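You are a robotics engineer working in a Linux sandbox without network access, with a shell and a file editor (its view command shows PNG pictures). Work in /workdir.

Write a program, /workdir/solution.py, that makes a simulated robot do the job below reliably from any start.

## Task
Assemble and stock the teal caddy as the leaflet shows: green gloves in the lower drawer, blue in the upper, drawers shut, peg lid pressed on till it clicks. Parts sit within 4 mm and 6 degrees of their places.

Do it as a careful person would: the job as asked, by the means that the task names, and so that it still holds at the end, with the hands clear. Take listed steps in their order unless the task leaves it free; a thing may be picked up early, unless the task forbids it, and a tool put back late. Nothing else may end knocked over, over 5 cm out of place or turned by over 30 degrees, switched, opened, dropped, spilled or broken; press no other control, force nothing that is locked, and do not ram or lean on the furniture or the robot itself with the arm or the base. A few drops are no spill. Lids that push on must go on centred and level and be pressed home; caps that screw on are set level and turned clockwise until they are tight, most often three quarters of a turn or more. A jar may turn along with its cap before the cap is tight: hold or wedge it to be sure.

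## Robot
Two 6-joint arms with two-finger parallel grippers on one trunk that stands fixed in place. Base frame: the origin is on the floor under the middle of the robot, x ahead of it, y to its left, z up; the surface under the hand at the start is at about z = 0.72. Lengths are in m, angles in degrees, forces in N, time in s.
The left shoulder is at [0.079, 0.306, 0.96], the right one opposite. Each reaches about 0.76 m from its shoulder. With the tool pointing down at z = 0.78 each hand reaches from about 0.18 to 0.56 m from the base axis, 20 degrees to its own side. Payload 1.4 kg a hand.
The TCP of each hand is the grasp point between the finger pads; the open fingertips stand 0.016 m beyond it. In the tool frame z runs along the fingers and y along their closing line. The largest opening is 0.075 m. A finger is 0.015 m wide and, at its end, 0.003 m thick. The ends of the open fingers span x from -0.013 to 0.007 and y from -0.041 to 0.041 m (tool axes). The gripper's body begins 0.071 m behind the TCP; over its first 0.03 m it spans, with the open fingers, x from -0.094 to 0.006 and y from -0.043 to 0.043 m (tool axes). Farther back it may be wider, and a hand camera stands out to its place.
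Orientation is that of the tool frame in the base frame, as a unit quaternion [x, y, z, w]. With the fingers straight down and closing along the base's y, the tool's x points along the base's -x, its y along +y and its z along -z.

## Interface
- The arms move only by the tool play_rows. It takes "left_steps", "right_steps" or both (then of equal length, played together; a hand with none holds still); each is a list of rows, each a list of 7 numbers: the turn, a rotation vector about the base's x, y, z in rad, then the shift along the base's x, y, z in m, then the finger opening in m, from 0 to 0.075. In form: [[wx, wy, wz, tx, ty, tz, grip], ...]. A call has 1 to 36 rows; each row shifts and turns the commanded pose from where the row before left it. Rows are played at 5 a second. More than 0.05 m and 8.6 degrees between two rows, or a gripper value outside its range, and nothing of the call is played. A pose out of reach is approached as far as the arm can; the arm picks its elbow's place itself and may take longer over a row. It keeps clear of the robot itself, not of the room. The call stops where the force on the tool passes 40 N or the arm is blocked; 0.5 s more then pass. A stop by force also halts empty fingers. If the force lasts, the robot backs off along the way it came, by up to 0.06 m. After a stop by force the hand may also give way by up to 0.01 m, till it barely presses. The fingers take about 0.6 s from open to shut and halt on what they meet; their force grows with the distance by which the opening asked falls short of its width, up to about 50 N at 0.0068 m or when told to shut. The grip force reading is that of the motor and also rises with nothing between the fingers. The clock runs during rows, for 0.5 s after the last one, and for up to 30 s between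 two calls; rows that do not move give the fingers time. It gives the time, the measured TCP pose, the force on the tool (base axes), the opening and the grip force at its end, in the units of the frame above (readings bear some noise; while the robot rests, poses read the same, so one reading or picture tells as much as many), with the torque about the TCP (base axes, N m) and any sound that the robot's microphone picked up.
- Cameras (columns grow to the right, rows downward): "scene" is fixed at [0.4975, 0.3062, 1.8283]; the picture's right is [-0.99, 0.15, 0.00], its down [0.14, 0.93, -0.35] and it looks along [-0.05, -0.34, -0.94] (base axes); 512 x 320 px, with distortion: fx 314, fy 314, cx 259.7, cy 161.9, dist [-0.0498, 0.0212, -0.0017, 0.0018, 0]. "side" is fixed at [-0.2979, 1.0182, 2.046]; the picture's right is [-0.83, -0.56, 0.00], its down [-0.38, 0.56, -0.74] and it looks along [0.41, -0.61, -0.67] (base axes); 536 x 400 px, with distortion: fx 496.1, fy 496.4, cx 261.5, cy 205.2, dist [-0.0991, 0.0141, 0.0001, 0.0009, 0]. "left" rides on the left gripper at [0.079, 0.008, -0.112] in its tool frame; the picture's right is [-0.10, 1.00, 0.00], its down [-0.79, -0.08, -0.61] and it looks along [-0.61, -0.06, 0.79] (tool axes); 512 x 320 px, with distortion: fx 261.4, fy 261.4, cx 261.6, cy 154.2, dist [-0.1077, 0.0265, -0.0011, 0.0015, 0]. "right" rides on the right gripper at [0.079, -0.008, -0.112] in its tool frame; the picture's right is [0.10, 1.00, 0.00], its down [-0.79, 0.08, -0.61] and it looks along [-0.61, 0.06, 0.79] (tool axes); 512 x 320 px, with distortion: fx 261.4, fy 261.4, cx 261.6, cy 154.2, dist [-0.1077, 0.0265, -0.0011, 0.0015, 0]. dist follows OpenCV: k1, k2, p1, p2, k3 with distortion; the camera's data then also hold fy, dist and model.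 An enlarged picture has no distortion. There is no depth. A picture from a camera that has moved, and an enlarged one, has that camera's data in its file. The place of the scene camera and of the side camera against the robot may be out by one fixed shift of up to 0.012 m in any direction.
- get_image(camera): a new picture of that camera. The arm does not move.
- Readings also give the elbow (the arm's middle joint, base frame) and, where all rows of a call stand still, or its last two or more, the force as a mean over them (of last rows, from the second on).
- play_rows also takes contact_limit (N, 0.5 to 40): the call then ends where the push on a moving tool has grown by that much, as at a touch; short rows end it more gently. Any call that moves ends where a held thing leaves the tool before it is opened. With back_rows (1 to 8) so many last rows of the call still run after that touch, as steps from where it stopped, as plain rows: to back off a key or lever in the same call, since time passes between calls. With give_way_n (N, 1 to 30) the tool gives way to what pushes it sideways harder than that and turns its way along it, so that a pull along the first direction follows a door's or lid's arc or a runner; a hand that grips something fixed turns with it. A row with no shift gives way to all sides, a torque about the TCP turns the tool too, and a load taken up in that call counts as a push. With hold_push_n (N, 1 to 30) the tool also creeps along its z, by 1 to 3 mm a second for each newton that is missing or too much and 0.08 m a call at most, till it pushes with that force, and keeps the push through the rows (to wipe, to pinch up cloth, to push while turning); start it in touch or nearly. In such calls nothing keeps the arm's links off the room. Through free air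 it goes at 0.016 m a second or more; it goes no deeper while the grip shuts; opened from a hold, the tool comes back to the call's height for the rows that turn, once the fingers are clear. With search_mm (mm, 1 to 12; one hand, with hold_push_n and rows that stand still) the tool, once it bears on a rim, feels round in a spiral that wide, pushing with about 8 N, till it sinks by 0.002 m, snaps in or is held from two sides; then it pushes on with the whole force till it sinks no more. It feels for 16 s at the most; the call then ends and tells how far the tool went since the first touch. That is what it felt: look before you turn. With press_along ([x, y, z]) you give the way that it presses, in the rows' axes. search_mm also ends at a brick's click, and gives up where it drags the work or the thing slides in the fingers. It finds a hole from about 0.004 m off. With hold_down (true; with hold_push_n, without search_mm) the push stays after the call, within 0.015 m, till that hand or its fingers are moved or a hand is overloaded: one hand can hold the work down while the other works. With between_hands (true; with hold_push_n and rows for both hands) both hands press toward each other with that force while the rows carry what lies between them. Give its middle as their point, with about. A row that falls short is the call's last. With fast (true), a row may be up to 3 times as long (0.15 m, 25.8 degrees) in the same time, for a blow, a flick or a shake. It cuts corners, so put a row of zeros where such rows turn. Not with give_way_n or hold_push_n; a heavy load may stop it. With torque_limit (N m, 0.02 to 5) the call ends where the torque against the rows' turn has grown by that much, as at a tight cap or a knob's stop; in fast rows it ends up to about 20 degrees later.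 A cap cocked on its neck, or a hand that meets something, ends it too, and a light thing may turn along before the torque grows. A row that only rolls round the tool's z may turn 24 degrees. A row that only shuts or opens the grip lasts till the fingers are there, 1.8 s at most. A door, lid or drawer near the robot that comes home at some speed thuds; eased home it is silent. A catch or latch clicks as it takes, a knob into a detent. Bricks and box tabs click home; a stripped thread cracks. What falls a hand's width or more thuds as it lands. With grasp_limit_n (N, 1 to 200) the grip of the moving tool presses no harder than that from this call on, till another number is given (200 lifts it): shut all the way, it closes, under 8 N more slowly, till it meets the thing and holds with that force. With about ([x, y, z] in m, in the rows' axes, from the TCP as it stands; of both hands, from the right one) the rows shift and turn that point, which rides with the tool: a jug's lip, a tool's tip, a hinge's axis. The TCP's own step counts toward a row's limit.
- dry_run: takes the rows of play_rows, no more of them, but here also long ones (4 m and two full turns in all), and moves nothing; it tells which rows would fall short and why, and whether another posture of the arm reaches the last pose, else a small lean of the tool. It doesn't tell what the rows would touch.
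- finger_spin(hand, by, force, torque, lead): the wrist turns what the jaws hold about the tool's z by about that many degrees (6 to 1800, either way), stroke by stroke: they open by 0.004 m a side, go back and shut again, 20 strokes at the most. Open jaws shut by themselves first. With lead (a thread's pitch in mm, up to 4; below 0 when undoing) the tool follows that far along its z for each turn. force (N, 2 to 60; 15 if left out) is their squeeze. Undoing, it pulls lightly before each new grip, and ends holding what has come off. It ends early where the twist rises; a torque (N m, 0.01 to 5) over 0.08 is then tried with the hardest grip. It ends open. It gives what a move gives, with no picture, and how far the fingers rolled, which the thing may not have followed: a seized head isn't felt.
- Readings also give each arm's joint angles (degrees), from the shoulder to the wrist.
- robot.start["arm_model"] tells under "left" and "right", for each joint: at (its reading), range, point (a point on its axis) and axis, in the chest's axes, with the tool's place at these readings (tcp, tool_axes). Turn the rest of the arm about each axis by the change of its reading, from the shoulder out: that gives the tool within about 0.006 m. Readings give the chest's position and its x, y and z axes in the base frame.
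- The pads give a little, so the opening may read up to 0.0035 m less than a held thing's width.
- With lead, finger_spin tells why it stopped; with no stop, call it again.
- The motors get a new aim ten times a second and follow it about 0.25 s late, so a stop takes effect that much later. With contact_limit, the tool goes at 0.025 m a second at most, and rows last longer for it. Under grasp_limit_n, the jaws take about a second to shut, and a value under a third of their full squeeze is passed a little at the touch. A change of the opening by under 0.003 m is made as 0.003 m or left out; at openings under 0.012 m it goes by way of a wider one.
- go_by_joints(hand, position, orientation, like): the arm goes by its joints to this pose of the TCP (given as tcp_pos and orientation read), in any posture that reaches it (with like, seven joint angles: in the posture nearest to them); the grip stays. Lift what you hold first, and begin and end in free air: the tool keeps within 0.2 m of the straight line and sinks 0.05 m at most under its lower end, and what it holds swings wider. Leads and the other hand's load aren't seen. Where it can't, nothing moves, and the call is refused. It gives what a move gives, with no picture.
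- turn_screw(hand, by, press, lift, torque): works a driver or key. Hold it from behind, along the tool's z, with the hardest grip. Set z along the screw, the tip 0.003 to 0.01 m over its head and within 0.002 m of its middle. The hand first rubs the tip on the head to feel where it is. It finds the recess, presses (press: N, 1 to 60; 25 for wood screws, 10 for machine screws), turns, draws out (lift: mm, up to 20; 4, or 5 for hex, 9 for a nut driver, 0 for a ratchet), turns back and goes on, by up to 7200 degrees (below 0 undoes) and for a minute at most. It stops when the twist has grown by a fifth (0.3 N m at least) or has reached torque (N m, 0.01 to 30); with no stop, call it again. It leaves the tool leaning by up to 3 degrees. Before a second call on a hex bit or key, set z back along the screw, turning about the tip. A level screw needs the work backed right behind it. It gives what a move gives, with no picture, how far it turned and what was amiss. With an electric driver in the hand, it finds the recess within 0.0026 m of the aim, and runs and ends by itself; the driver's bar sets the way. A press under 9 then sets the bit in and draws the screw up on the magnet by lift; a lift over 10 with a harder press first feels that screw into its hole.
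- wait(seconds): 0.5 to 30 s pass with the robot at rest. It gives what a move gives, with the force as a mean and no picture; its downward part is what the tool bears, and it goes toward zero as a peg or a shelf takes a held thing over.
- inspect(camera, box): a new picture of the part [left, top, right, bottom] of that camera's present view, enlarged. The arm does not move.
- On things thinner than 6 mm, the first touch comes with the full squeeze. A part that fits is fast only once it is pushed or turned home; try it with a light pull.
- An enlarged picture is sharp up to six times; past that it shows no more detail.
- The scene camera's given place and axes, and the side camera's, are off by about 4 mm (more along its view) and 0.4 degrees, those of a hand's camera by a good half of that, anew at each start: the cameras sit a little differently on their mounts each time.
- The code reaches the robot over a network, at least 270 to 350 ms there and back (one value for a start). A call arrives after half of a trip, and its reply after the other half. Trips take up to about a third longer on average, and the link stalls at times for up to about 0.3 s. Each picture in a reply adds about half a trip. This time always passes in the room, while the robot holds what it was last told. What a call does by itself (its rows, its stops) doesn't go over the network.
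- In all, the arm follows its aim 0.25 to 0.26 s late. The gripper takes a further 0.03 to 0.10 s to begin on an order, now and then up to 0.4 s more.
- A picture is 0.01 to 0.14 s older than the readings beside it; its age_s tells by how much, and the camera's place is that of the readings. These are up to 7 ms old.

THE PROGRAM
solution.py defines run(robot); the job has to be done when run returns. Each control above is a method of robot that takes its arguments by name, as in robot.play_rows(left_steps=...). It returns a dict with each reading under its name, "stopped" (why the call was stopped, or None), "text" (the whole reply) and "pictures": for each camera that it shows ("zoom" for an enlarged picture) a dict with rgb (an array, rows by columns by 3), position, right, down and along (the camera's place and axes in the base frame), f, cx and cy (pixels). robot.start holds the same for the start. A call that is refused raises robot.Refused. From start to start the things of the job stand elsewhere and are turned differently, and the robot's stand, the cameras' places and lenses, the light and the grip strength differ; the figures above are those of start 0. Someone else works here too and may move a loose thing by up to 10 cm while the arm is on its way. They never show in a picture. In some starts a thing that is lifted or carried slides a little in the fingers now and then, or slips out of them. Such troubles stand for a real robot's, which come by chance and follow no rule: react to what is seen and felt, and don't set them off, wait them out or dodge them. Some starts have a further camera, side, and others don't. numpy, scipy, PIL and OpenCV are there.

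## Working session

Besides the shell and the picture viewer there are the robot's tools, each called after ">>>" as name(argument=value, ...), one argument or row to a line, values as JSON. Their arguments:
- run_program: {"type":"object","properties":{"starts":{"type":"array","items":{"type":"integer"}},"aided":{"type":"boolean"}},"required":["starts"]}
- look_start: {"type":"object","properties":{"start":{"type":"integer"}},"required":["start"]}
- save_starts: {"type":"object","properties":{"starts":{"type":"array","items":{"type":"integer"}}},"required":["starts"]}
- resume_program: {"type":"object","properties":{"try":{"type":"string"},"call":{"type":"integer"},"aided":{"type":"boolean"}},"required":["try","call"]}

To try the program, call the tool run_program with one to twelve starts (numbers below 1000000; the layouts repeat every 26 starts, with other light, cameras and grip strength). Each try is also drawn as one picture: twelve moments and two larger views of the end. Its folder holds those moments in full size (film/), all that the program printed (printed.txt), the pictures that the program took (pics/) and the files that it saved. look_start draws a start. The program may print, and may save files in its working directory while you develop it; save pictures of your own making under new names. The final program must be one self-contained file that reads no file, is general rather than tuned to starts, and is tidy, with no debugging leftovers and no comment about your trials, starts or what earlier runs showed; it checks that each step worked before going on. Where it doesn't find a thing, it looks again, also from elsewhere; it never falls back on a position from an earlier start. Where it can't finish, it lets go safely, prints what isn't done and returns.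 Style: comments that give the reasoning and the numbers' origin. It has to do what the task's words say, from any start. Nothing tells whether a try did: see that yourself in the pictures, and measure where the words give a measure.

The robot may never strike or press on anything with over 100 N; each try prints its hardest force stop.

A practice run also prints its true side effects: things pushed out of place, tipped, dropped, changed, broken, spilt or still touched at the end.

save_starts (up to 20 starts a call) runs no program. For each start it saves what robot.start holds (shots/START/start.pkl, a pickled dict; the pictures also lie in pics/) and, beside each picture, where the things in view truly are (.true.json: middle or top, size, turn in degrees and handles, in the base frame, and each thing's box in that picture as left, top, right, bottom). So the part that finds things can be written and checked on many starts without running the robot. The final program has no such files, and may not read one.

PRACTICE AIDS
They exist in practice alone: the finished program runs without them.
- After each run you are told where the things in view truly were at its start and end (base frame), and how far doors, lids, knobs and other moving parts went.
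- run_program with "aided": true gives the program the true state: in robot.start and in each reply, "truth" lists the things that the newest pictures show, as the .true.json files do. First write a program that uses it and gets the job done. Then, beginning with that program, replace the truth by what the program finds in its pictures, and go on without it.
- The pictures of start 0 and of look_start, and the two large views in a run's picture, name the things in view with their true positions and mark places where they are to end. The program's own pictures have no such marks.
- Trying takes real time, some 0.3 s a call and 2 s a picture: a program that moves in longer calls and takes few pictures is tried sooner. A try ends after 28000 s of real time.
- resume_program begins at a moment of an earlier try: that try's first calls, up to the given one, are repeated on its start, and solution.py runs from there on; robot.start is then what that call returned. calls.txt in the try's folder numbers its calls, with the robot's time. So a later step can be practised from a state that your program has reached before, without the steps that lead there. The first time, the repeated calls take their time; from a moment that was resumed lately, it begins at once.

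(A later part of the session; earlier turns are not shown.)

```bash
cd /workdir && wc -l src/*.py && cat src/job.py
```

```text
   216 src/arm.py
   270 src/belief.py
   357 src/bench.py
   134 src/debug.py
   392 src/job.py
   161 src/kin.py
   130 src/plan.py
   165 src/shapes.py
   218 src/vision.py
  2043 total


# ---------------------------------------------------------------- the ways to fit a part

class Fitting:
    """Brings a part to its seat. Offsets are poses of the part in the seat's frame."""

    LEAD, WATCHED = np.eye(4), False
    # How far (mm, degrees) a part may be seen to sit from its seat along and about each axis.
    LEEWAY = [7, 7, 5, 8, 8, 180]

    def __init__(self, bench, step, arm, part, grasp, width, seat, offsets):
        self.bench, self.step, self.arm, self.part, self.grasp, self.width = bench, step, arm, part, grasp, width
        self.seat, self.offsets, self.last = seat, offsets, offsets[-1]

    @staticmethod
    def ways(step):
        """The ways to end the step, each as a cost, a turn of the seat, and the offsets that the hand has to reach."""
        turns = range(0, 360, 10) if YAWS[step.kind] == [0] else (0, 180)
        return [(0.3 * (yaw != 0), turn(z=yaw), [shift(0, 0, 70), np.eye(4)]) for yaw in turns]

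    def carry_out(self):
        bench, arm, part = self.bench, self.arm, self.part
        bench.use(arm, bench.watcher if self.WATCHED else None)
        if self.WATCHED:
            poses = [bench.caddy.world() @ self.seat @ T for T in (self.last, shift(0, 0, 70) @ self.offsets[0], *self.offsets[:2])]
            bench.watch(arm, part, poses[-1], [T @ self.grasp for T in [shift(0, 0, 60) @ part.world()] + poses])
        if not arm.held:
            bench.pick(arm, part, self.grasp, self.width)
        try:
            self.insert()
        except Trouble:
            self.withdraw()
            raise
        bench.let_go(arm, bench.caddy)
        self.leave()
        self.check()

    def tool(self, offset):
        return self.bench.caddy.world() @ self.seat @ offset @ inv(self.part.local)

    def offset(self):
        return inv(self.bench.caddy.world() @ self.seat) @ self.part.world()

    def error(self, offset):
        """The part's shift (mm) and turn (degrees) from this offset, at the end that leads."""
        return twist_between(offset @ self.LEAD, self.offset() @ self.LEAD) * np.repeat([1000, 180 / math.pi], 3)

    def see(self):
        self.bench.look(self.arm, self.part, self.bench.caddy)
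        note('  at', self.error(np.eye(4)), 'in hand', tw(np.eye(4), self.part.local @ self.grasp), true_of(self.part))  #dev

    def go(self, *offsets, pace=3, free=False):
        self.bench.go(self.arm, *map(self.tool, offsets), pace=pace, free=free)

    def arrive(self, offset):
        self.bench.travel(self.arm, self.tool(offset))
        self.see()

    def steer(self, offset, within):
        """Goes to an offset in free air and looks, till the part is within these errors of it."""
        for _ in range(4):
            self.go(offset, pace=4, free=True)
            self.see()
            if (np.abs(self.error(offset)) < within).all():
                break

    def clear_height(self):
        """How far over its seat the part is above all that stands round it (mm)."""
        seat = self.bench.caddy.world() @ self.seat
        return 1000 * self.bench.relief().rise([seat], self.part.skin(), 7)[0]

    def insert(self):
        top, last = self.clear_height(), 1000 * self.last[2, 3]
        self.arrive(shift(0, 0, max(top, last) + 18))
        self.steer(shift(0, 0, max(top, last + 5)), [1.5, 1.5, 5, 2, 2, 180])
        if top > last + 25:
            self.go(shift(0, 0, last + 10), pace=5, free=True)
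            self.see()
        self.go(shift(0, 0, last - 1.5))
        self.see()
        if self.error(self.last)[2] > 5:
            raise Trouble(f'{self.step.name} rests on something above its place')

    def withdraw(self):
        """Frees the part, so that the hand can rise with it."""

    def leave(self):
        self.bench.go(self.arm, shift(0, 0, 35) @ self.arm.tool.world(), pace=6)

    def is_seen(self):
        """Looks for the part at its seat; where it is hidden or doesn't fit, also from two better places."""
        bench, arm, part, views = self.bench, self.arm, self.part, None
        for k in 0, 6, None:
            bench.belief.put(part, self.seat, bench.caddy, spreads(1, 1))
            hits = bench.glance(arm, part, bench.caddy).get(part, [])
            note('check', self.step.name, self.error(np.eye(4)), f'{support(hits):.2f}/{len(hits)}', true_of(part))  #dev
            if len(hits) >= TELLING and support(hits) > SEEN:
                return True
            if k is not None:
                bench.use(arm)
                views = views or bench.views(arm, part, bench.caddy.world() @ self.seat)[0]
                bench.travel(arm, views[k % len(views)])
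        return False

    def check(self):
        """A part that isn't seen is searched for on the tray next; one that sits badly is taken up again."""
        if not self.is_seen():
            self.bench.lose(self.part)
            raise Trouble(f'{self.step.name} is not seen in its place')
        if (np.abs(self.error(np.eye(4))) > self.LEEWAY).any():
            raise Trouble(f'{self.step.name} does not sit right')


class Gloves(Fitting):
    """The hand is wider than the tower, so it lets the bundle go as low as it gets. Anywhere on the drawer's floor will do."""

    LEEWAY = [20, 20, 10, 15, 15, 180]

    @staticmethod
    def ways(step):
        return [(0.1 * (yaw != 0) + h / 30, turn(z=yaw), [shift(0, 0, 110 - 1000 * step.seat[2, 3]), shift(0, 0, h)])
                for yaw in (0, 180) for h in range(0, 66, 4)]


class Plate(Fitting):
    """A divider has 1 mm of play each way. Its far corner goes in first and finds the far wall by touch."""

    WATCHED, LEEWAY = True, [3.5, 3, 3, 6, 4, 4]

    @staticmethod
    def ways(step):
        """At full stretch the long one is leant toward the robot, set as deep as its play allows, and left to slide down."""
        near, _, ribs = step.heights
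        leans = [(0, 0)] + [(4, ribs - 14), (7, ribs - 8)] * (step.kind == 'long')
        return [(0.3 * (lean > 0) + lean / 15, np.eye(4), [shift(x, 0, z) @ turn(x=-lean) for x, z in ((-8, near + 20), (0, ribs), (0, last))])
                for lean, last in leans]

    def at(self, along, across, height, pitch=0.0):
        half = 1000 * self.part.high[0]
        return shift(along - half, across, height) @ pose(self.last[:3, :3]) @ turn(y=pitch) @ shift(half, 0, 0)

    def feet(self):
        """The two lower corners in the seat's frame (mm)."""
        return 1000 * apply(self.offset(), [(self.part.low[0], 0, 0), (self.part.high[0], 0, 0)])

    def sink(self, height, pitch, below):
        """Goes down to this height; while the plate stays on a wall or rib, rubs it round till it drops in."""
        self.go(self.at(1, 0, height, pitch), pace=2.5)
        for radius in 1.5, 2.5, 3.5, None:
            self.see()
            if self.feet()[:, 2].max() < below:
                return np.abs(self.feet()[:, 1]).max() < 3
            if radius:
                note('  rub', radius)  #dev
                turns = np.arange(17) * math.pi / 4
                self.go(*[self.at(0.5 + 0.6 * radius * math.sin(a / 2), radius * math.sin(a), height, pitch) for a in turns], pace=5)
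        return False

    def insert(self):
        near, far, ribs = self.step.heights
        last = 1000 * self.last[2, 3]
        # The far corner has to be 4 mm under the far wall's top while the near one is 4 mm over the near wall's.
        pitch = max(1.5, math.degrees((near + 8 - far) / (2000 * self.part.high[0])))
        self.arrive(self.at(-9, 0, near + 20))
        for _ in range(3):
            self.steer(self.at(-5, 0, near + 4, pitch), [2.5, 1, 2.5, 1, 1, 0.8])
            self.go(self.at(1.5, 0, near + 3, pitch), self.at(1.5, 0, near - 2, min(pitch, 3)), pace=2)
            if self.sink(ribs - 8, 0.5, ribs - 4) and self.sink(last - 2.5, 0, last + 3.5):
                return
            self.go(self.at(0, 0, near + 6), pace=4)
        raise Trouble(f'{self.step.name} does not go into its slots')

    def withdraw(self):
        near = self.step.heights[0]
        if self.arm.is_holding() and self.feet()[:, 2].min() < near + 10:
            self.go(self.at(0, 0, near + 6), self.at(-9, 0, near + 20), pace=4)


class Drawer(Fitting):
    """A drawer has 2 mm of play to each side, and the lower one 2.5 mm in height."""

    LEAD, WATCHED, LEEWAY = shift(73, 0, 0), True, [3, 3.5, 3, 4, 4, 4]
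    # This far out its nose is at the tower's mouth.
    MOUTH = -147

    @staticmethod
    def ways(step):
        return [(0, np.eye(4), [shift(Drawer.MOUTH - 9, 0, 30), shift(Drawer.MOUTH - 9, 0, 3), np.eye(4)])]

    def at(self, x, height, pitch=0.0):
        return shift(x, 0, height) @ self.LEAD @ turn(y=pitch) @ inv(self.LEAD)

    def is_in(self):
        x, y, z = self.error(np.eye(4))[:3]
        return x > self.MOUTH + 1.5 and abs(y) < 6 and abs(z) < 8

    def enter(self):
        """The soft wrist dips the nose at any touch: too high it slips in under the rails, too low it stays caught."""
        lift, play = self.step.heights
        self.arrive(self.at(self.MOUTH - 11, lift + 22, 5))
        for height in lift + np.array([0, 1.3, -0.8, 2.5]):
            self.go(self.at(self.MOUTH - 9, height + 1, 3), pace=4, free=True)
            self.see()
            self.steer(self.at(self.MOUTH - 4, height, 2), [3, 1.5, play, 1, 1.2, 1])
            self.go(self.at(self.MOUTH + 7, height, 2), pace=2)
            self.see()
            if self.is_in():
                return self.go(self.at(self.MOUTH + 16, 0.8, 0.5), self.at(-105, 0.8), pace=4)
        raise Trouble(f'{self.step.name} does not go into the tower')

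    def insert(self):
        if not self.is_in():
            self.enter()
        for x in -55, -10, 1, 2.5:
            self.see()
            if self.error(np.eye(4))[0] < min(x, -1.2):
                self.go(self.at(x, 0.6), pace=5)

    def withdraw(self):
        if self.arm.is_holding() and self.MOUTH - 5 < self.error(np.eye(4))[0] and abs(self.error(np.eye(4))[1:3]).max() < 10:
            self.go(self.at(self.MOUTH - 12, 0.8), pace=5)

    def leave(self):
        back = self.bench.caddy.world()[:3, :3] @ (-15, 0, 25)
        self.bench.go(self.arm, shift(*back) @ self.arm.tool.world(), pace=5)


class Lid(Fitting):
    WATCHED, LEEWAY = True, [3, 3, 2.5, 3, 3, 3]

    @staticmethod
    def ways(step):
        return [(0.3 * (yaw != 0), turn(z=yaw), [shift(0, 0, 50), shift(0, 0, 10), np.eye(4)]) for yaw in (0, 180)]

    def insert(self):
        self.arm.heard = ''
        self.arrive(shift(0, 0, 28))
        self.steer(shift(0, 0, 10), [0.8, 0.8, 3, 0.8, 0.8, 0.6])
        self.go(shift(0, 0, -3), pace=2)
        self.see()
        for force in 17, 22, 27:
            self.arm.press(np.array([0, 0, -force]))
            if 'snap' in self.arm.heard:
                return
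        raise Trouble('the lid does not click')


# ---------------------------------------------------------------- the leaflet

class Step:
    def __init__(self, name, kind, seat, fitting=Fitting, heights=()):
        self.name, self.kind, self.seat, self.fitting, self.heights = name, kind, seat, fitting, heights


# Seats are in the caddy's frame. A divider's heights over its seat: the near wall, the far wall, the highest ribs.
STEPS = [
    Step('the long divider', 'long', shift(0, -51, 3) @ turn(z=90), Plate, (56.4, 101.5, 45.6)),
    Step('the back divider', 'short', shift(37, -51, 3), Plate, (58, 58.6, 34)),
    Step('the front right divider', 'short', shift(-37, -77, 3), Plate, (36.3, 58, 28)),
    Step('the front left divider', 'short', shift(-37, -25, 3), Plate, (36.3, 58, 28)),
    Step('the lower drawer', 'drawer', shift(-0.7, 77.5, 3), Drawer, (2.2, 1.2)),
    Step('the green gloves', 'green', shift(-1, 77.5, 6), Gloves),
    Step('the upper drawer', 'drawer', shift(-0.7, 77.5, 52.7), Drawer, (4, 2.5)),
    Step('the blue gloves', 'blue', shift(-1, 77.5, 55.7), Gloves),
    Step('the peg lid', 'lid', shift(0, 77.5, 100), Lid),
    Step('the tape roll', 'tape', shift(0, 77.5, 107.6)),
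    Step('the purple gauze roll', 'purple', shift(-37, -103, 3)),
    Step('the yellow tub', 'yellow', shift(-37, -51, 3)),
    Step('the brown bottle', 'brown', shift(-37, 1, 3)),
    Step('the red carton', 'red', shift(37, -90, 3)),
    Step('the pink bottle', 'pink', shift(37, -12, 3))]

# Both arms work best with the caddy here: nearer, a hand's camera meets the trunk when it brings a drawer.
HANDY = np.array([0.565, -0.03])


class Job(Bench):
    def __init__(self, robot):
        super().__init__(robot)
        self.done, self.origin = [], None

    def plan(self, step):
        """The best part, arm, grasp and way for a step, as their worth and a fitting."""
        ways, relief = step.fitting.ways(step), self.relief()
        poses = [[self.caddy.world() @ step.seat @ S @ offset for offset in offsets] for _, S, offsets in ways]
        best = (-9.0, None)
        parts = [t for t in self.things if t.kind == step.kind and t not in self.done]
        # A part that sits badly in the caddy has to come first.
        for part, arm in itertools.product([t for t in parts if t.parent] or parts, self.arms):
            value, way, grasp, width = Choice(arm, part, relief).best(poses, [way[0] for way in ways], relief)
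            if value > best[0]:
                best = (value, step.fitting(self, step, arm, part, grasp, width, step.seat @ ways[way][1], ways[way][2]))
        return best

    def worth_at(self, place, step):
        """The worth of the best plan for a step, if the caddy stood at this place."""
        here, self.caddy.local = self.caddy.local, place
        value = self.plan(step)[0]
        self.caddy.local = here
        return value

    def places(self, solids, yaws, spots):
        """Of these spots and turns, those to which the caddy can be slid without these solids touching anything."""
        points = skin(solids, 0.004)
        points = points[points[:, 2] < 0.001] + (0, 0, 0.006)
        relief, here = self.relief(self.caddy), self.caddy.world()
        spots = [T for T in spots if relief.rise([between(here, T, 0.5)], points, 2)[0] < 0]
        found = []
        for yaw in yaws:
            poses = [T @ turn(z=yaw) for T in spots]
            free = np.flatnonzero(relief.rise(poses, points, 4) < 0)
            spots, found = [spots[i] for i in free], found + [poses[i] for i in free]
        return found

    def arrange(self, step):
        """Slides the caddy as near to its handy place as it may go, with a free lane before the tower.

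        Only the long divider may call for another place. It stands across the arm, so that the hand can't
        lean out to it unless the caddy is turned.
        """
        floor, lane = box((-75, 75), (-130, 130), (0, 3), TEAL), box((-236, -75), (27, 128), (0, 3), WHITE)
        here = self.caddy.world()
        # The caddy may end 50 mm from where it stood.
        spots = [pose(None, X) for X in grid(pose(None, self.origin), 44, 44) if np.linalg.norm(X - self.origin) < 0.0435]
        place = min(self.places([floor, lane], [0], spots), default=here, key=lambda T: np.linalg.norm((T[:2, 3] - HANDY) * (2, 1)))
        near = (np.abs(here[:2, 3] - place[:2, 3]) < (0.012, 0.035)).all() and abs(heading(here)) < 3
        if near and (step.kind != 'drawer' or self.relief(self.caddy).rise([here @ shift(0, 0, 6)], skin([lane], 0.004), 0)[0] < 0):
            place = here
        if step.kind == 'long' and self.worth_at(place, step) < 0.55:
            others = self.places([floor], range(0, -25, -2), spots)
            # The wrist is about 0.17 m to the right of the slot's middle; what counts is its distance from the shoulder.
            others.sort(key=lambda T: np.linalg.norm(apply(T, (0, -0.22, 0))[:2] - self.arms[1].chain.point[0, :2]))
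            place = max([place, here] + others[:10], key=lambda T: self.worth_at(T, step) + 0.15 * (T is here))
        if place is not here:
            self.slide(place)

    def recover(self):
        """Notes what has slipped, gets both hands clear and looks at the whole tray afresh."""
        for arm in self.arms:
            if arm.held and not arm.is_holding():
                self.lose(arm.held)
                arm.held = None
            if not arm.held and not arm.parked:
                arm.set_grip(max(arm.opening + 0.007, 0.02))
        self.survey()

    def carry_out(self, step):
        fitting = None
        for attempt in range(5):
            try:
                if attempt:
                    self.recover()
                if self.caddy in self.missing:
                    raise Trouble('the caddy is not seen')
                if not (fitting and fitting.arm.held):
                    if step.kind in ('long', 'short', 'drawer') and all(t.parent is None or t in self.done for t in self.things):
                        self.arrange(step)
                    value, fitting = self.plan(step)
                    if fitting is None:
                        raise Trouble(f'{step.name} is not seen, or neither arm can bring it to its place')
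                    tell_plan(value, fitting)  #dev
                fitting.carry_out()
                return self.done.append(fitting.part)
            except Trouble as trouble:
                print(f'Attempt {attempt + 1} at {step.name}: {trouble}.')
                note('TROUBLE', trouble)  #dev
                checkpoint(self, 'trouble')  #dev
        raise Trouble(f'{step.name} could not be fitted')

    def begin(self):
        self.find_tray()
        for _ in range(3):
            if self.missing:
                self.survey()
        for arm in self.arms:
            self.calibrate(arm)
        self.origin = self.caddy.world()[:3, 3]

    def finish(self):
        """Sets down what is still held where it was taken from, and takes both hands away."""
        for arm in self.arms:
            if arm.held:
                goal = arm.source @ inv(arm.held.local)
                with contextlib.suppress(Trouble):
                    self.use(arm)
                    self.travel(arm, shift(0, 0, 25) @ goal)
                    self.go(arm, goal, pace=3)
                self.let_go(arm, None)
        for _ in range(2):
            with contextlib.suppress(Trouble):
                self.use()
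```

```bash
cd /workdir && cat src/bench.py
```

```text
# ---------------------------------------------------------------- finding things and handling them

class Trouble(Exception):
    """Something did not go as planned; another attempt may mend it."""


class Thing(Node):
    def __init__(self, kind):
        super().__init__(np.eye(4), None, SHAPES[kind], 0.003 if kind == 'tray' else 0.0005)
        self.kind, self.holder = kind, None
        self.low, self.high = self.corners().min(0), self.corners().max(0)
        self.round = YAWS.get(kind) == [0]

    def slack(self, mm=30, degrees=20):
        """Doubt about a thing: one on the tray stays level and at its height, and a round one has no turn to tell."""
        rise, tilt = (0.15, 0.07) if self.parent is None else (mm, degrees)
        return spreads([mm, mm, rise], [tilt, tilt, 0.01 if self.round else degrees])

    def skin(self):
        return skin(self.solids, 0.004)


def mosaic(tiles):
    """One picture from enlarged parts of the same view."""
    f = tiles[0]['f']
    spans = [(np.array([[0, 0], t['rgb'].shape[1::-1]]) - (t['cx'], t['cy'])) * f / t['f'] for t in tiles]
    low, high = np.min(spans, (0, 1)), np.max(spans, (0, 1))
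    rgb = np.zeros(np.r_[(high - low)[::-1], 3].astype(int), np.uint8)
    for tile, span in zip(tiles, spans):
        M = np.c_[np.eye(2) * f / tile['f'], span[0] - low]
        cv2.warpAffine(np.asarray(tile['rgb'], np.uint8), M, rgb.shape[1::-1], rgb, cv2.INTER_LINEAR, cv2.BORDER_TRANSPARENT)
    return dict(rgb=rgb, f=f, cx=-low[0], cy=-low[1])


def grid(T, x, y):
    """Places 4 mm apart, up to x and y mm from the middle of T."""
    return apply(T, np.array(np.meshgrid(np.arange(-x, x, 4), np.arange(-y, y, 4), [0])).reshape(3, -1).T / 1000)


# What lies on the tray, coloured and large things first, with the turns (degrees) in which each looks different.
YAWS = dict(caddy=range(0, 360, 4), green=range(-90, 90, 9), blue=range(-90, 90, 9), red=range(-90, 90, 10),
            tape=[0], pink=[0], yellow=[0], purple=[0], brown=[0],
            drawer=range(-90, 90, 6), lid=range(-90, 90, 6), long=range(-88, 90, 4), short=range(-90, 90, 9))
COUNTS, PLATES = dict(drawer=2, short=3), ('long', 'short')
# Right sightings are 0.6 to 0.9 alike.
ALIKE = 0.48


class Bench:
    """The tray with what stands on it, and the two arms that work there."""

    def __init__(self, robot):
        self.robot, self.belief = robot, Belief()
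        self.overhead = self.belief.add(Node(camera_pose(robot.start['pictures']['scene'])), spreads(8, 0.4))
        self.arms = [Arm(robot, self.belief, hand) for hand in ('left', 'right')]
        self.tray = self.new('tray')
        self.tray.local = pose(None, (0.55, 0, TRAY_Z))
        self.things, self.missing = [], [self.new(kind) for kind in YAWS for _ in range(COUNTS.get(kind, 1))]
        self.caddy = self.missing[0]
        self.watcher = None

    def new(self, kind):
        thing = Thing(kind)
        return self.belief.add(thing, thing.slack())

    def scene(self):
        return [self.tray] + self.things + [arm.tool for arm in self.arms]

    def standing(self):
        return [t for t in self.things if all(t is not arm.held for arm in self.arms)]

    def loose(self):
        """What stands on the tray itself."""
        return [t for t in self.things if t.parent is None and t.kind in YAWS]

    def relief(self, *without):
        return Relief([self.tray] + [t for t in self.standing() if t not in without and t.parent not in without], self.tray)

    # ---- looking from above

    def sightings(self, picture, thing):
        """Where on the free part of the tray a thing might stand, each turned to fit best."""
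        poses = candidates(picture, thing, [self.tray], self.vacant(grid(self.tray.world(), 185, 385)), [turn(z=yaw) for yaw in YAWS[thing.kind]])
        found = []
        # Only its small handle tells a drawer's front from its back.
        for T in poses + [T @ turn(z=180) for T in poses if thing.kind == 'drawer']:
            best = Sighting(picture, thing, T, self.scene())
            for degrees in (3, -3, 1.2, -1.2) * (not thing.round):
                while best.likeness > ALIKE / 2:
                    other = Sighting(picture, thing, turned(best.pose, degrees), self.scene())
                    if other.strength <= best.strength:
                        break
                    best = other
            found.append(best)
        return found

    def adopt(self, thing, T):
        """The camera's error is nearly the same for a thing and for the tray under it."""
        thing.parent = None
        self.belief.put(thing, inv(self.tray.world()) @ T, self.tray, thing.slack(3, 1.5))
        self.belief.rehang(thing, None)
        self.missing.remove(thing)
        self.things.append(thing)
        if thing.kind in PLATES and thing.holder is None:
            holder = thing.holder = self.new(thing.kind + '_holder')
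            self.belief.put(holder, np.eye(4), thing, spreads([1, 0.3, 0.1], 0.3))
            self.belief.rehang(holder, None)
            self.things.append(holder)

    def vacant(self, places):
        """Those of the places on which nothing stands."""
        for t in self.loose():
            X = apply(inv(t.world()), places)
            places = places[~((X > t.low - 0.008) & (X < t.high + 0.008))[:, :2].all(1)]
        return places

    def find_tray(self):
        self.use()
        for _ in range(3):
            self.view = Picture(self.robot.get_image(camera='scene')['pictures']['scene'], self.overhead)
            saved, fits = self.belief.save(), []
            for T in candidates(self.view, self.tray, [], grid(pose(None, (0.55, 0, TRAY_Z)), 200, 300), [turn(z=yaw) for yaw in range(-30, 31, 2)]):
                self.belief.put(self.tray, T, None, self.tray.slack())
                fits.append((support(self.belief.fit([self.view], [self.tray], self.scene(), (6, 4, 3))[self.tray]), self.belief.save()))
                self.belief.restore(saved)
            score, state = max(fits, key=lambda fit: fit[0], default=(0, None))
            if score > SEEN:
                return self.belief.restore(state)
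        raise Trouble('the parts tray is not seen')

    def overview(self):
        """The tray from the scene camera, in tiles enlarged three times: about a pixel a millimetre."""
        self.use()
        uv = self.view.project(apply(self.tray.world(), list(itertools.product((-0.2, 0.2), (-0.4, 0.4), (0, 0.1)))))
        low, high, size = np.maximum(uv.min(0), 0), np.minimum(uv.max(0), self.view.size), self.view.size // 3
        corners = [np.linspace(min(a, b - s), b - s, math.ceil((b - a) / (0.93 * s))) for a, b, s in zip(low, high, size)]
        boxes = [np.r_[corner, corner + size].astype(int).tolist() for corner in itertools.product(*corners)]
        picture = Picture(mosaic([self.robot.inspect(camera='scene', box=b)['pictures']['zoom'] for b in boxes]), self.overhead)
        picture.detail = detail(picture.rgb)
        return picture

    def lose(self, thing):
        self.things.remove(thing)
        self.missing.append(thing)

    def survey(self):
        """Checks that everything is where it is believed to be, and searches the tray for what is not."""
        picture = self.overview()
        self.belief.register([picture], [self.tray], self.scene())
        sightings = {thing: Sighting(picture, thing, thing.world(), self.scene()) for thing in self.standing() if thing.kind in YAWS}
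        for thing in self.loose():
            if sightings[thing].likeness < ALIKE or apart(sightings[thing].pose, thing.world())[0] > 7:
                note('lost', thing.kind, sightings[thing].likeness, apart(sightings[thing].pose, thing.world())[0])  #dev
                self.lose(thing)
        for thing, sighting in sightings.items():
            if thing not in self.missing and thing.parent not in self.missing:
                sighting.claim()
        # A drawer's wall looks like a divider, so large things come first, and the sighting that explains the most.
        for kinds in set(YAWS) - set(PLATES), YAWS, YAWS:
            found = [s for thing in {t.kind: t for t in self.missing if t.kind in kinds}.values() for s in self.sightings(picture, thing)]
            while found:
                best = max(found, key=Sighting.weigh)
                found.remove(best)
                thing = next((t for t in self.missing if t.kind == best.thing.kind), None)
                if thing and best.likeness > ALIKE and len(self.vacant(best.pose[None, :3, 3])):
                    self.adopt(thing, best.pose)
                    best.claim()
                    note('found', thing.kind, best.likeness, thing.world()[:2, 3] * 1000, heading(best.pose))  #dev
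                elif best.likeness > 0.25:  #dev
                    note('left', best.thing.kind, best.likeness, best.strength)  #dev
        show(self, picture, 'survey')  #dev

    # ---- looking with a hand's camera

    def glance(self, arm, *wanted):
        """Fits the fingers, then what stands, then what is held. The wanted things may have moved a little."""
        belief, arms, pictures, scene, held = self.belief, [arm], [arm.picture()], self.scene(), arm.held
        hits = belief.register(pictures, [arm.tool], scene)
        if self.watcher not in (None, arm) and wanted and wanted[0].parent:
            part = wanted[0]
            arms.append(self.watcher)
            pictures.append(self.watcher.picture(apply(part.world(), list(itertools.product(
                *zip(part.low - (0.03, 0.03, 0.05), part.high + (0.03, 0.03, 0.015)))))))
        free = [t for t in wanted if t is not held]
        for thing in free:
            belief.loosen(thing, thing.slack(1.5, 1))
        hits.update(belief.register(pictures, self.standing(), scene))
        for thing in free:
            belief.reconsider(hits, [(thing, thing.slack(8, 5))], pictures, [thing], scene)
        belief.reconsider(hits, [(a.joints, a.DOUBT / 2) for a in arms], pictures, self.standing(), scene)
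        if held and (len(pictures) > 1 or held.kind not in PLATES):
            # The pads fix a held thing across their faces; along them it may have slid or swung.
            belief.loosen(held, spreads([3, 0.1, 3], [0.1, 5, 0.1]), inv(held.local))
            hits.update(belief.register(pictures, [held], scene))
            belief.reconsider(hits, [(held, spreads([8, 0.5, 8], [1, 10, 1]), inv(held.local))], pictures, [held], scene)
        show(self, pictures, arm.hand, hits)  #dev
        return hits

    def look(self, arm, *wanted):
        """A glance that raises Trouble if a wanted thing isn't where it should show."""
        hits = self.glance(arm, *wanted)
        for thing in wanted:
            if len(hits.get(thing, [])) >= TELLING and support(hits[thing]) < SEEN:
                raise Trouble(f'the {thing.kind} is not where it was')

    def views(self, arm, part, T, hiding=(), mark=lambda view, way: 1):
        """Poses of the hand from which its camera shows the part at pose T, best first, and the function that rates them."""
        scene = [Node(T, None, part.solids), *hiding] + [t for t in self.standing() if t is not part]
        points = apply(T, np.random.default_rng(0).permutation(part.skin())[:100])

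        def merit(view):
            eye = apply(view, arm.mount[:3, 3])
            distances = np.linalg.norm(points - eye, axis=1)
            rays = (points - eye) / distances[:, None]
            return min(np.mean(cast(eye, rays, scene)[3] == 0), mark(view, rays.mean(0))) - 0.5 * (distances.mean() - 0.34)

        # At a tilt of 68 degrees less its elevation the camera has the part in view below the fingers.
        views = np.array([pose(None, points.mean(0)) @ turn(z=azimuth) @ turn(y=elevation) @ shift(-distance, 0, 0) @ turn(y=-elevation)
                          @ aim(0, 68 - elevation) @ pose(None, -arm.mount[:3, 3]) for azimuth in range(-90, 91, 10)
                          for elevation in (24, 30, 36, 44, 52, 62) for distance in (340, 400, 460, 530)])
        views = views[arm.ease(views) > 0.3]
        return sorted(views[self.relief().rise(views, self.body(arm), 14) < -0.02], key=merit, reverse=True), merit

    def watch(self, worker, part, T, tools):
        """A hand's camera can't tell a held part's depth, so the other hand is set to see it from the side, near pose T."""
        arm = self.arms[worker is self.arms[0]]
        bones = np.vstack([worker.bones(tool) for tool in tools])

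        def mark(view, way):
            gap = np.linalg.norm(arm.bones(view)[:, None] - bones, axis=2).min()
            # Hands and links are up to 0.11 m thick; a view 30 degrees off the worker's own is good enough.
            return min((gap - 0.12) / 0.05, 2 * abs(way @ tools[-1][:3, 1]))

        views, merit = self.views(arm, part, T, [Node(tools[-1], None, hand_shape(0.01) + worker.back)], mark)
        if not views or merit(views[0]) < 0.15:
            raise Trouble(f'the {arm.hand} hand finds no place to watch from')
        if self.watcher is not arm or merit(arm.tool.world()) < merit(views[0]) - 0.15:
            self.use(arm)
            self.travel(arm, views[0])
            self.look(arm)
        self.watcher = arm
        note('watch', merit(arm.tool.world()), merit(views[0]), arm.tool.world()[:3, 3] * 1000)  #dev

    def calibrate(self, arm):
        """A few looks at the tray from well above it teach the belief the arm's errors."""
        self.use(arm)
        for x, y, z, azimuth, tilt in (-110, 180, 230, 0, 5), (-90, 130, 200, -35, 20), (-60, 200, 190, 20, 30), (-110, 90, 190, 0, 12):
            spot = pose(None, self.tray.world()[:3, 3]) @ shift(x, arm.side * y, z)
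            views = [shift(-back, 0, 0) @ spot @ aim(arm.side * azimuth, tilt + back / 4) for back in range(0, 121, 20)]
            self.travel(arm, views[np.argmax(np.minimum(arm.ease(views), 0.7))])
            self.look(arm)

    # ---- moving

    def use(self, *arms):
        """Arms that aren't needed wait beside the trunk, out of the way and out of the scene camera's view."""
        for arm in self.arms:
            if arm not in arms and not arm.parked:
                self.travel(arm, pose(None, (0.2, arm.side * 0.45, 0.96)) @ aim(arm.side * 45, 10))
                arm.parked, self.watcher = True, None

    def body(self, arm):
        """Points all over the hand and what it holds, in the tool's frame."""
        points = arm.skin(max(arm.grip, arm.opening))
        return np.vstack([points, apply(arm.held.local, arm.held.skin())]) if arm.held else points

    def route(self, arm, goal):
        """Poses that pass over everything, along the arc that the joints describe or, where that is better, inside it."""
        start, relief, body = arm.tool.world(), self.relief(), self.body(arm)
        a, b = arm.chain.inverse([start, goal])[0]
        shares = np.linspace(0, 1, 3 + int(np.abs(b - a).max() / 0.03))
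        arc = [start] + [arm.chain.forward(a + (b - a) * s) for s in shares[1:-1]] + [goal]
        routes = []
        for gap, inward in itertools.product((14, 7), (0, 25, 50, 90)):
            poses = [shift(-inward * math.sin(math.pi * s), 0, 0) @ T for s, T in zip(shares, arc)]
            rises = np.maximum(relief.rise(poses, body, gap) + 0.008, 0)
            rises = np.max([rises, np.r_[rises[1:], 0], np.r_[0, rises[:-1]]], 0)
            rises = np.minimum(np.maximum.accumulate(rises), np.maximum.accumulate(rises[::-1])[::-1])
            poses = [shift(0, 0, 1000 * rise) @ T for rise, T in zip(rises, poses)]
            # The smaller gap is only for where the arm can't rise high enough for the larger one.
            routes.append((rises.max() + inward / 4000 + 0.15 * (gap < 14) + 2 * max(0.05 - arm.ease(poses).min(), 0), poses))
        return min(routes, key=lambda route: route[0])[1]

    def travel(self, arm, goal):
        """Up, across and down."""
        start, poses = arm.tool.world(), self.route(arm, goal)
        note('  route top', 1000 * max(T[2, 3] for T in poses), 'ease', arm.ease(poses).min())  #dev
        # Each corner is named twice, so that the lagging arm doesn't cut it.
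        up, down = line(start, poses[0], 14), line(poses[-1], goal, 12)
        self.go(arm, *up, *poses[:-1:3], poses[-1], poses[-1], *down, pace=34)

    def go(self, arm, *goals, **options):
        if max(apart(arm.tool.world(), T)[0] for T in goals) > 0.3 or len(goals) > 1:
            stopped = arm.move(*goals, **options)
            if stopped:
                raise Trouble(f'the {arm.hand} arm was stopped: {stopped}')

    def seize(self, arm, part, grasp, width):
        """Comes down on a part in steps, looking at each, and shuts the fingers on it."""
        arm.grip = approach_opening(width)
        self.travel(arm, shift(0, 0, 45) @ part.world() @ grasp)
        self.look(arm, part)
        self.go(arm, shift(0, 0, 20) @ part.world() @ grasp, pace=7)
        self.look(arm, part)
        self.go(arm, part.world() @ grasp, pace=5)
        arm.settle(part.world() @ grasp, 1.8)
        arm.set_grip(0, grasp_limit_n=SQUEEZE.get(part.kind, 200))
        arm.width = width
        if not arm.is_holding():
            raise Trouble(f'the fingers shut to {1000 * arm.opening:.1f} mm on the {part.kind}')

    def pick(self, arm, part, grasp, width):
        self.seize(arm, part, grasp, width)
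        arm.held, arm.source = part, part.world()
        # The pads centre and square the part; along their faces it lies as the hand happened to meet it.
        slack = twist_between(part.world() @ grasp, arm.tool.world()) * (1, 0, 1, 0, 1, 0)
        self.belief.put(part, inv(nudged(grasp, slack)), arm.tool, spreads([2, 0.3, 2], [0.5, 2, 0.5]), grasp)

    def let_go(self, arm, parent):
        part, arm.held = arm.held, None
        self.belief.rehang(part, parent)
        self.belief.loosen(part, spreads(1.5, 1.5))
        arm.release()

    def slide(self, place):
        """Pulls the caddy over the tray by its middle wall. It is turned at that end of the way where it is to stand askew."""
        caddy = self.caddy
        square, askew = sorted((caddy.world(), place), key=lambda T: abs(heading(T)))
        legs = [pose(square[:3, :3], askew[:3, 3]), place]
        _, _, grasp, width, arm = max(((*Choice(arm, caddy, self.relief()).best([legs], [0], self.relief(caddy)), arm)
                                       for arm in self.arms), key=lambda option: option[0])
        if grasp is None:
            raise Trouble('neither arm can slide the caddy')
        note('slide', arm.hand, caddy.world()[:2, 3] * 1000, heading(caddy.world()), 'to', place[:2, 3] * 1000, heading(place), 'at', grasp[0, 3] * 1000, 'tilt', math.degrees(math.acos(-grasp[2, 2])))  #dev
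        self.use(arm)
        self.seize(arm, caddy, grasp, width)
        for leg in legs:
            for _ in range(3):
                mm, degrees = apart(caddy.world(), leg)
                if mm < 3.5 and degrees < 1.2:
                    break
                hold = inv(caddy.world()) @ arm.tool.world()
                arm.haul(leg @ hold)
                moved = arm.tool.world() @ inv(hold)
                self.belief.put(caddy, pose(None, (*moved[:2, 3], TRAY_Z)) @ turn(z=heading(moved)), None, caddy.slack(4, 2))
                self.look(arm, caddy)
                note('  caddy', tw(leg, caddy.world()), 'guess', tw(caddy.world(), moved), true_of('caddy'))  #dev
        arm.release()
        self.go(arm, shift(0, 0, 35) @ arm.tool.world(), pace=6)
        self.look(arm, caddy)
        note('slid', tw(place, caddy.world()), true_of('caddy'))  #dev


# Things that may give in a grip are held with this many newtons; all others with the full squeeze.
SQUEEZE = dict(green=20, blue=20, red=20, purple=20, yellow=25, tape=25, pink=30, brown=30)
```

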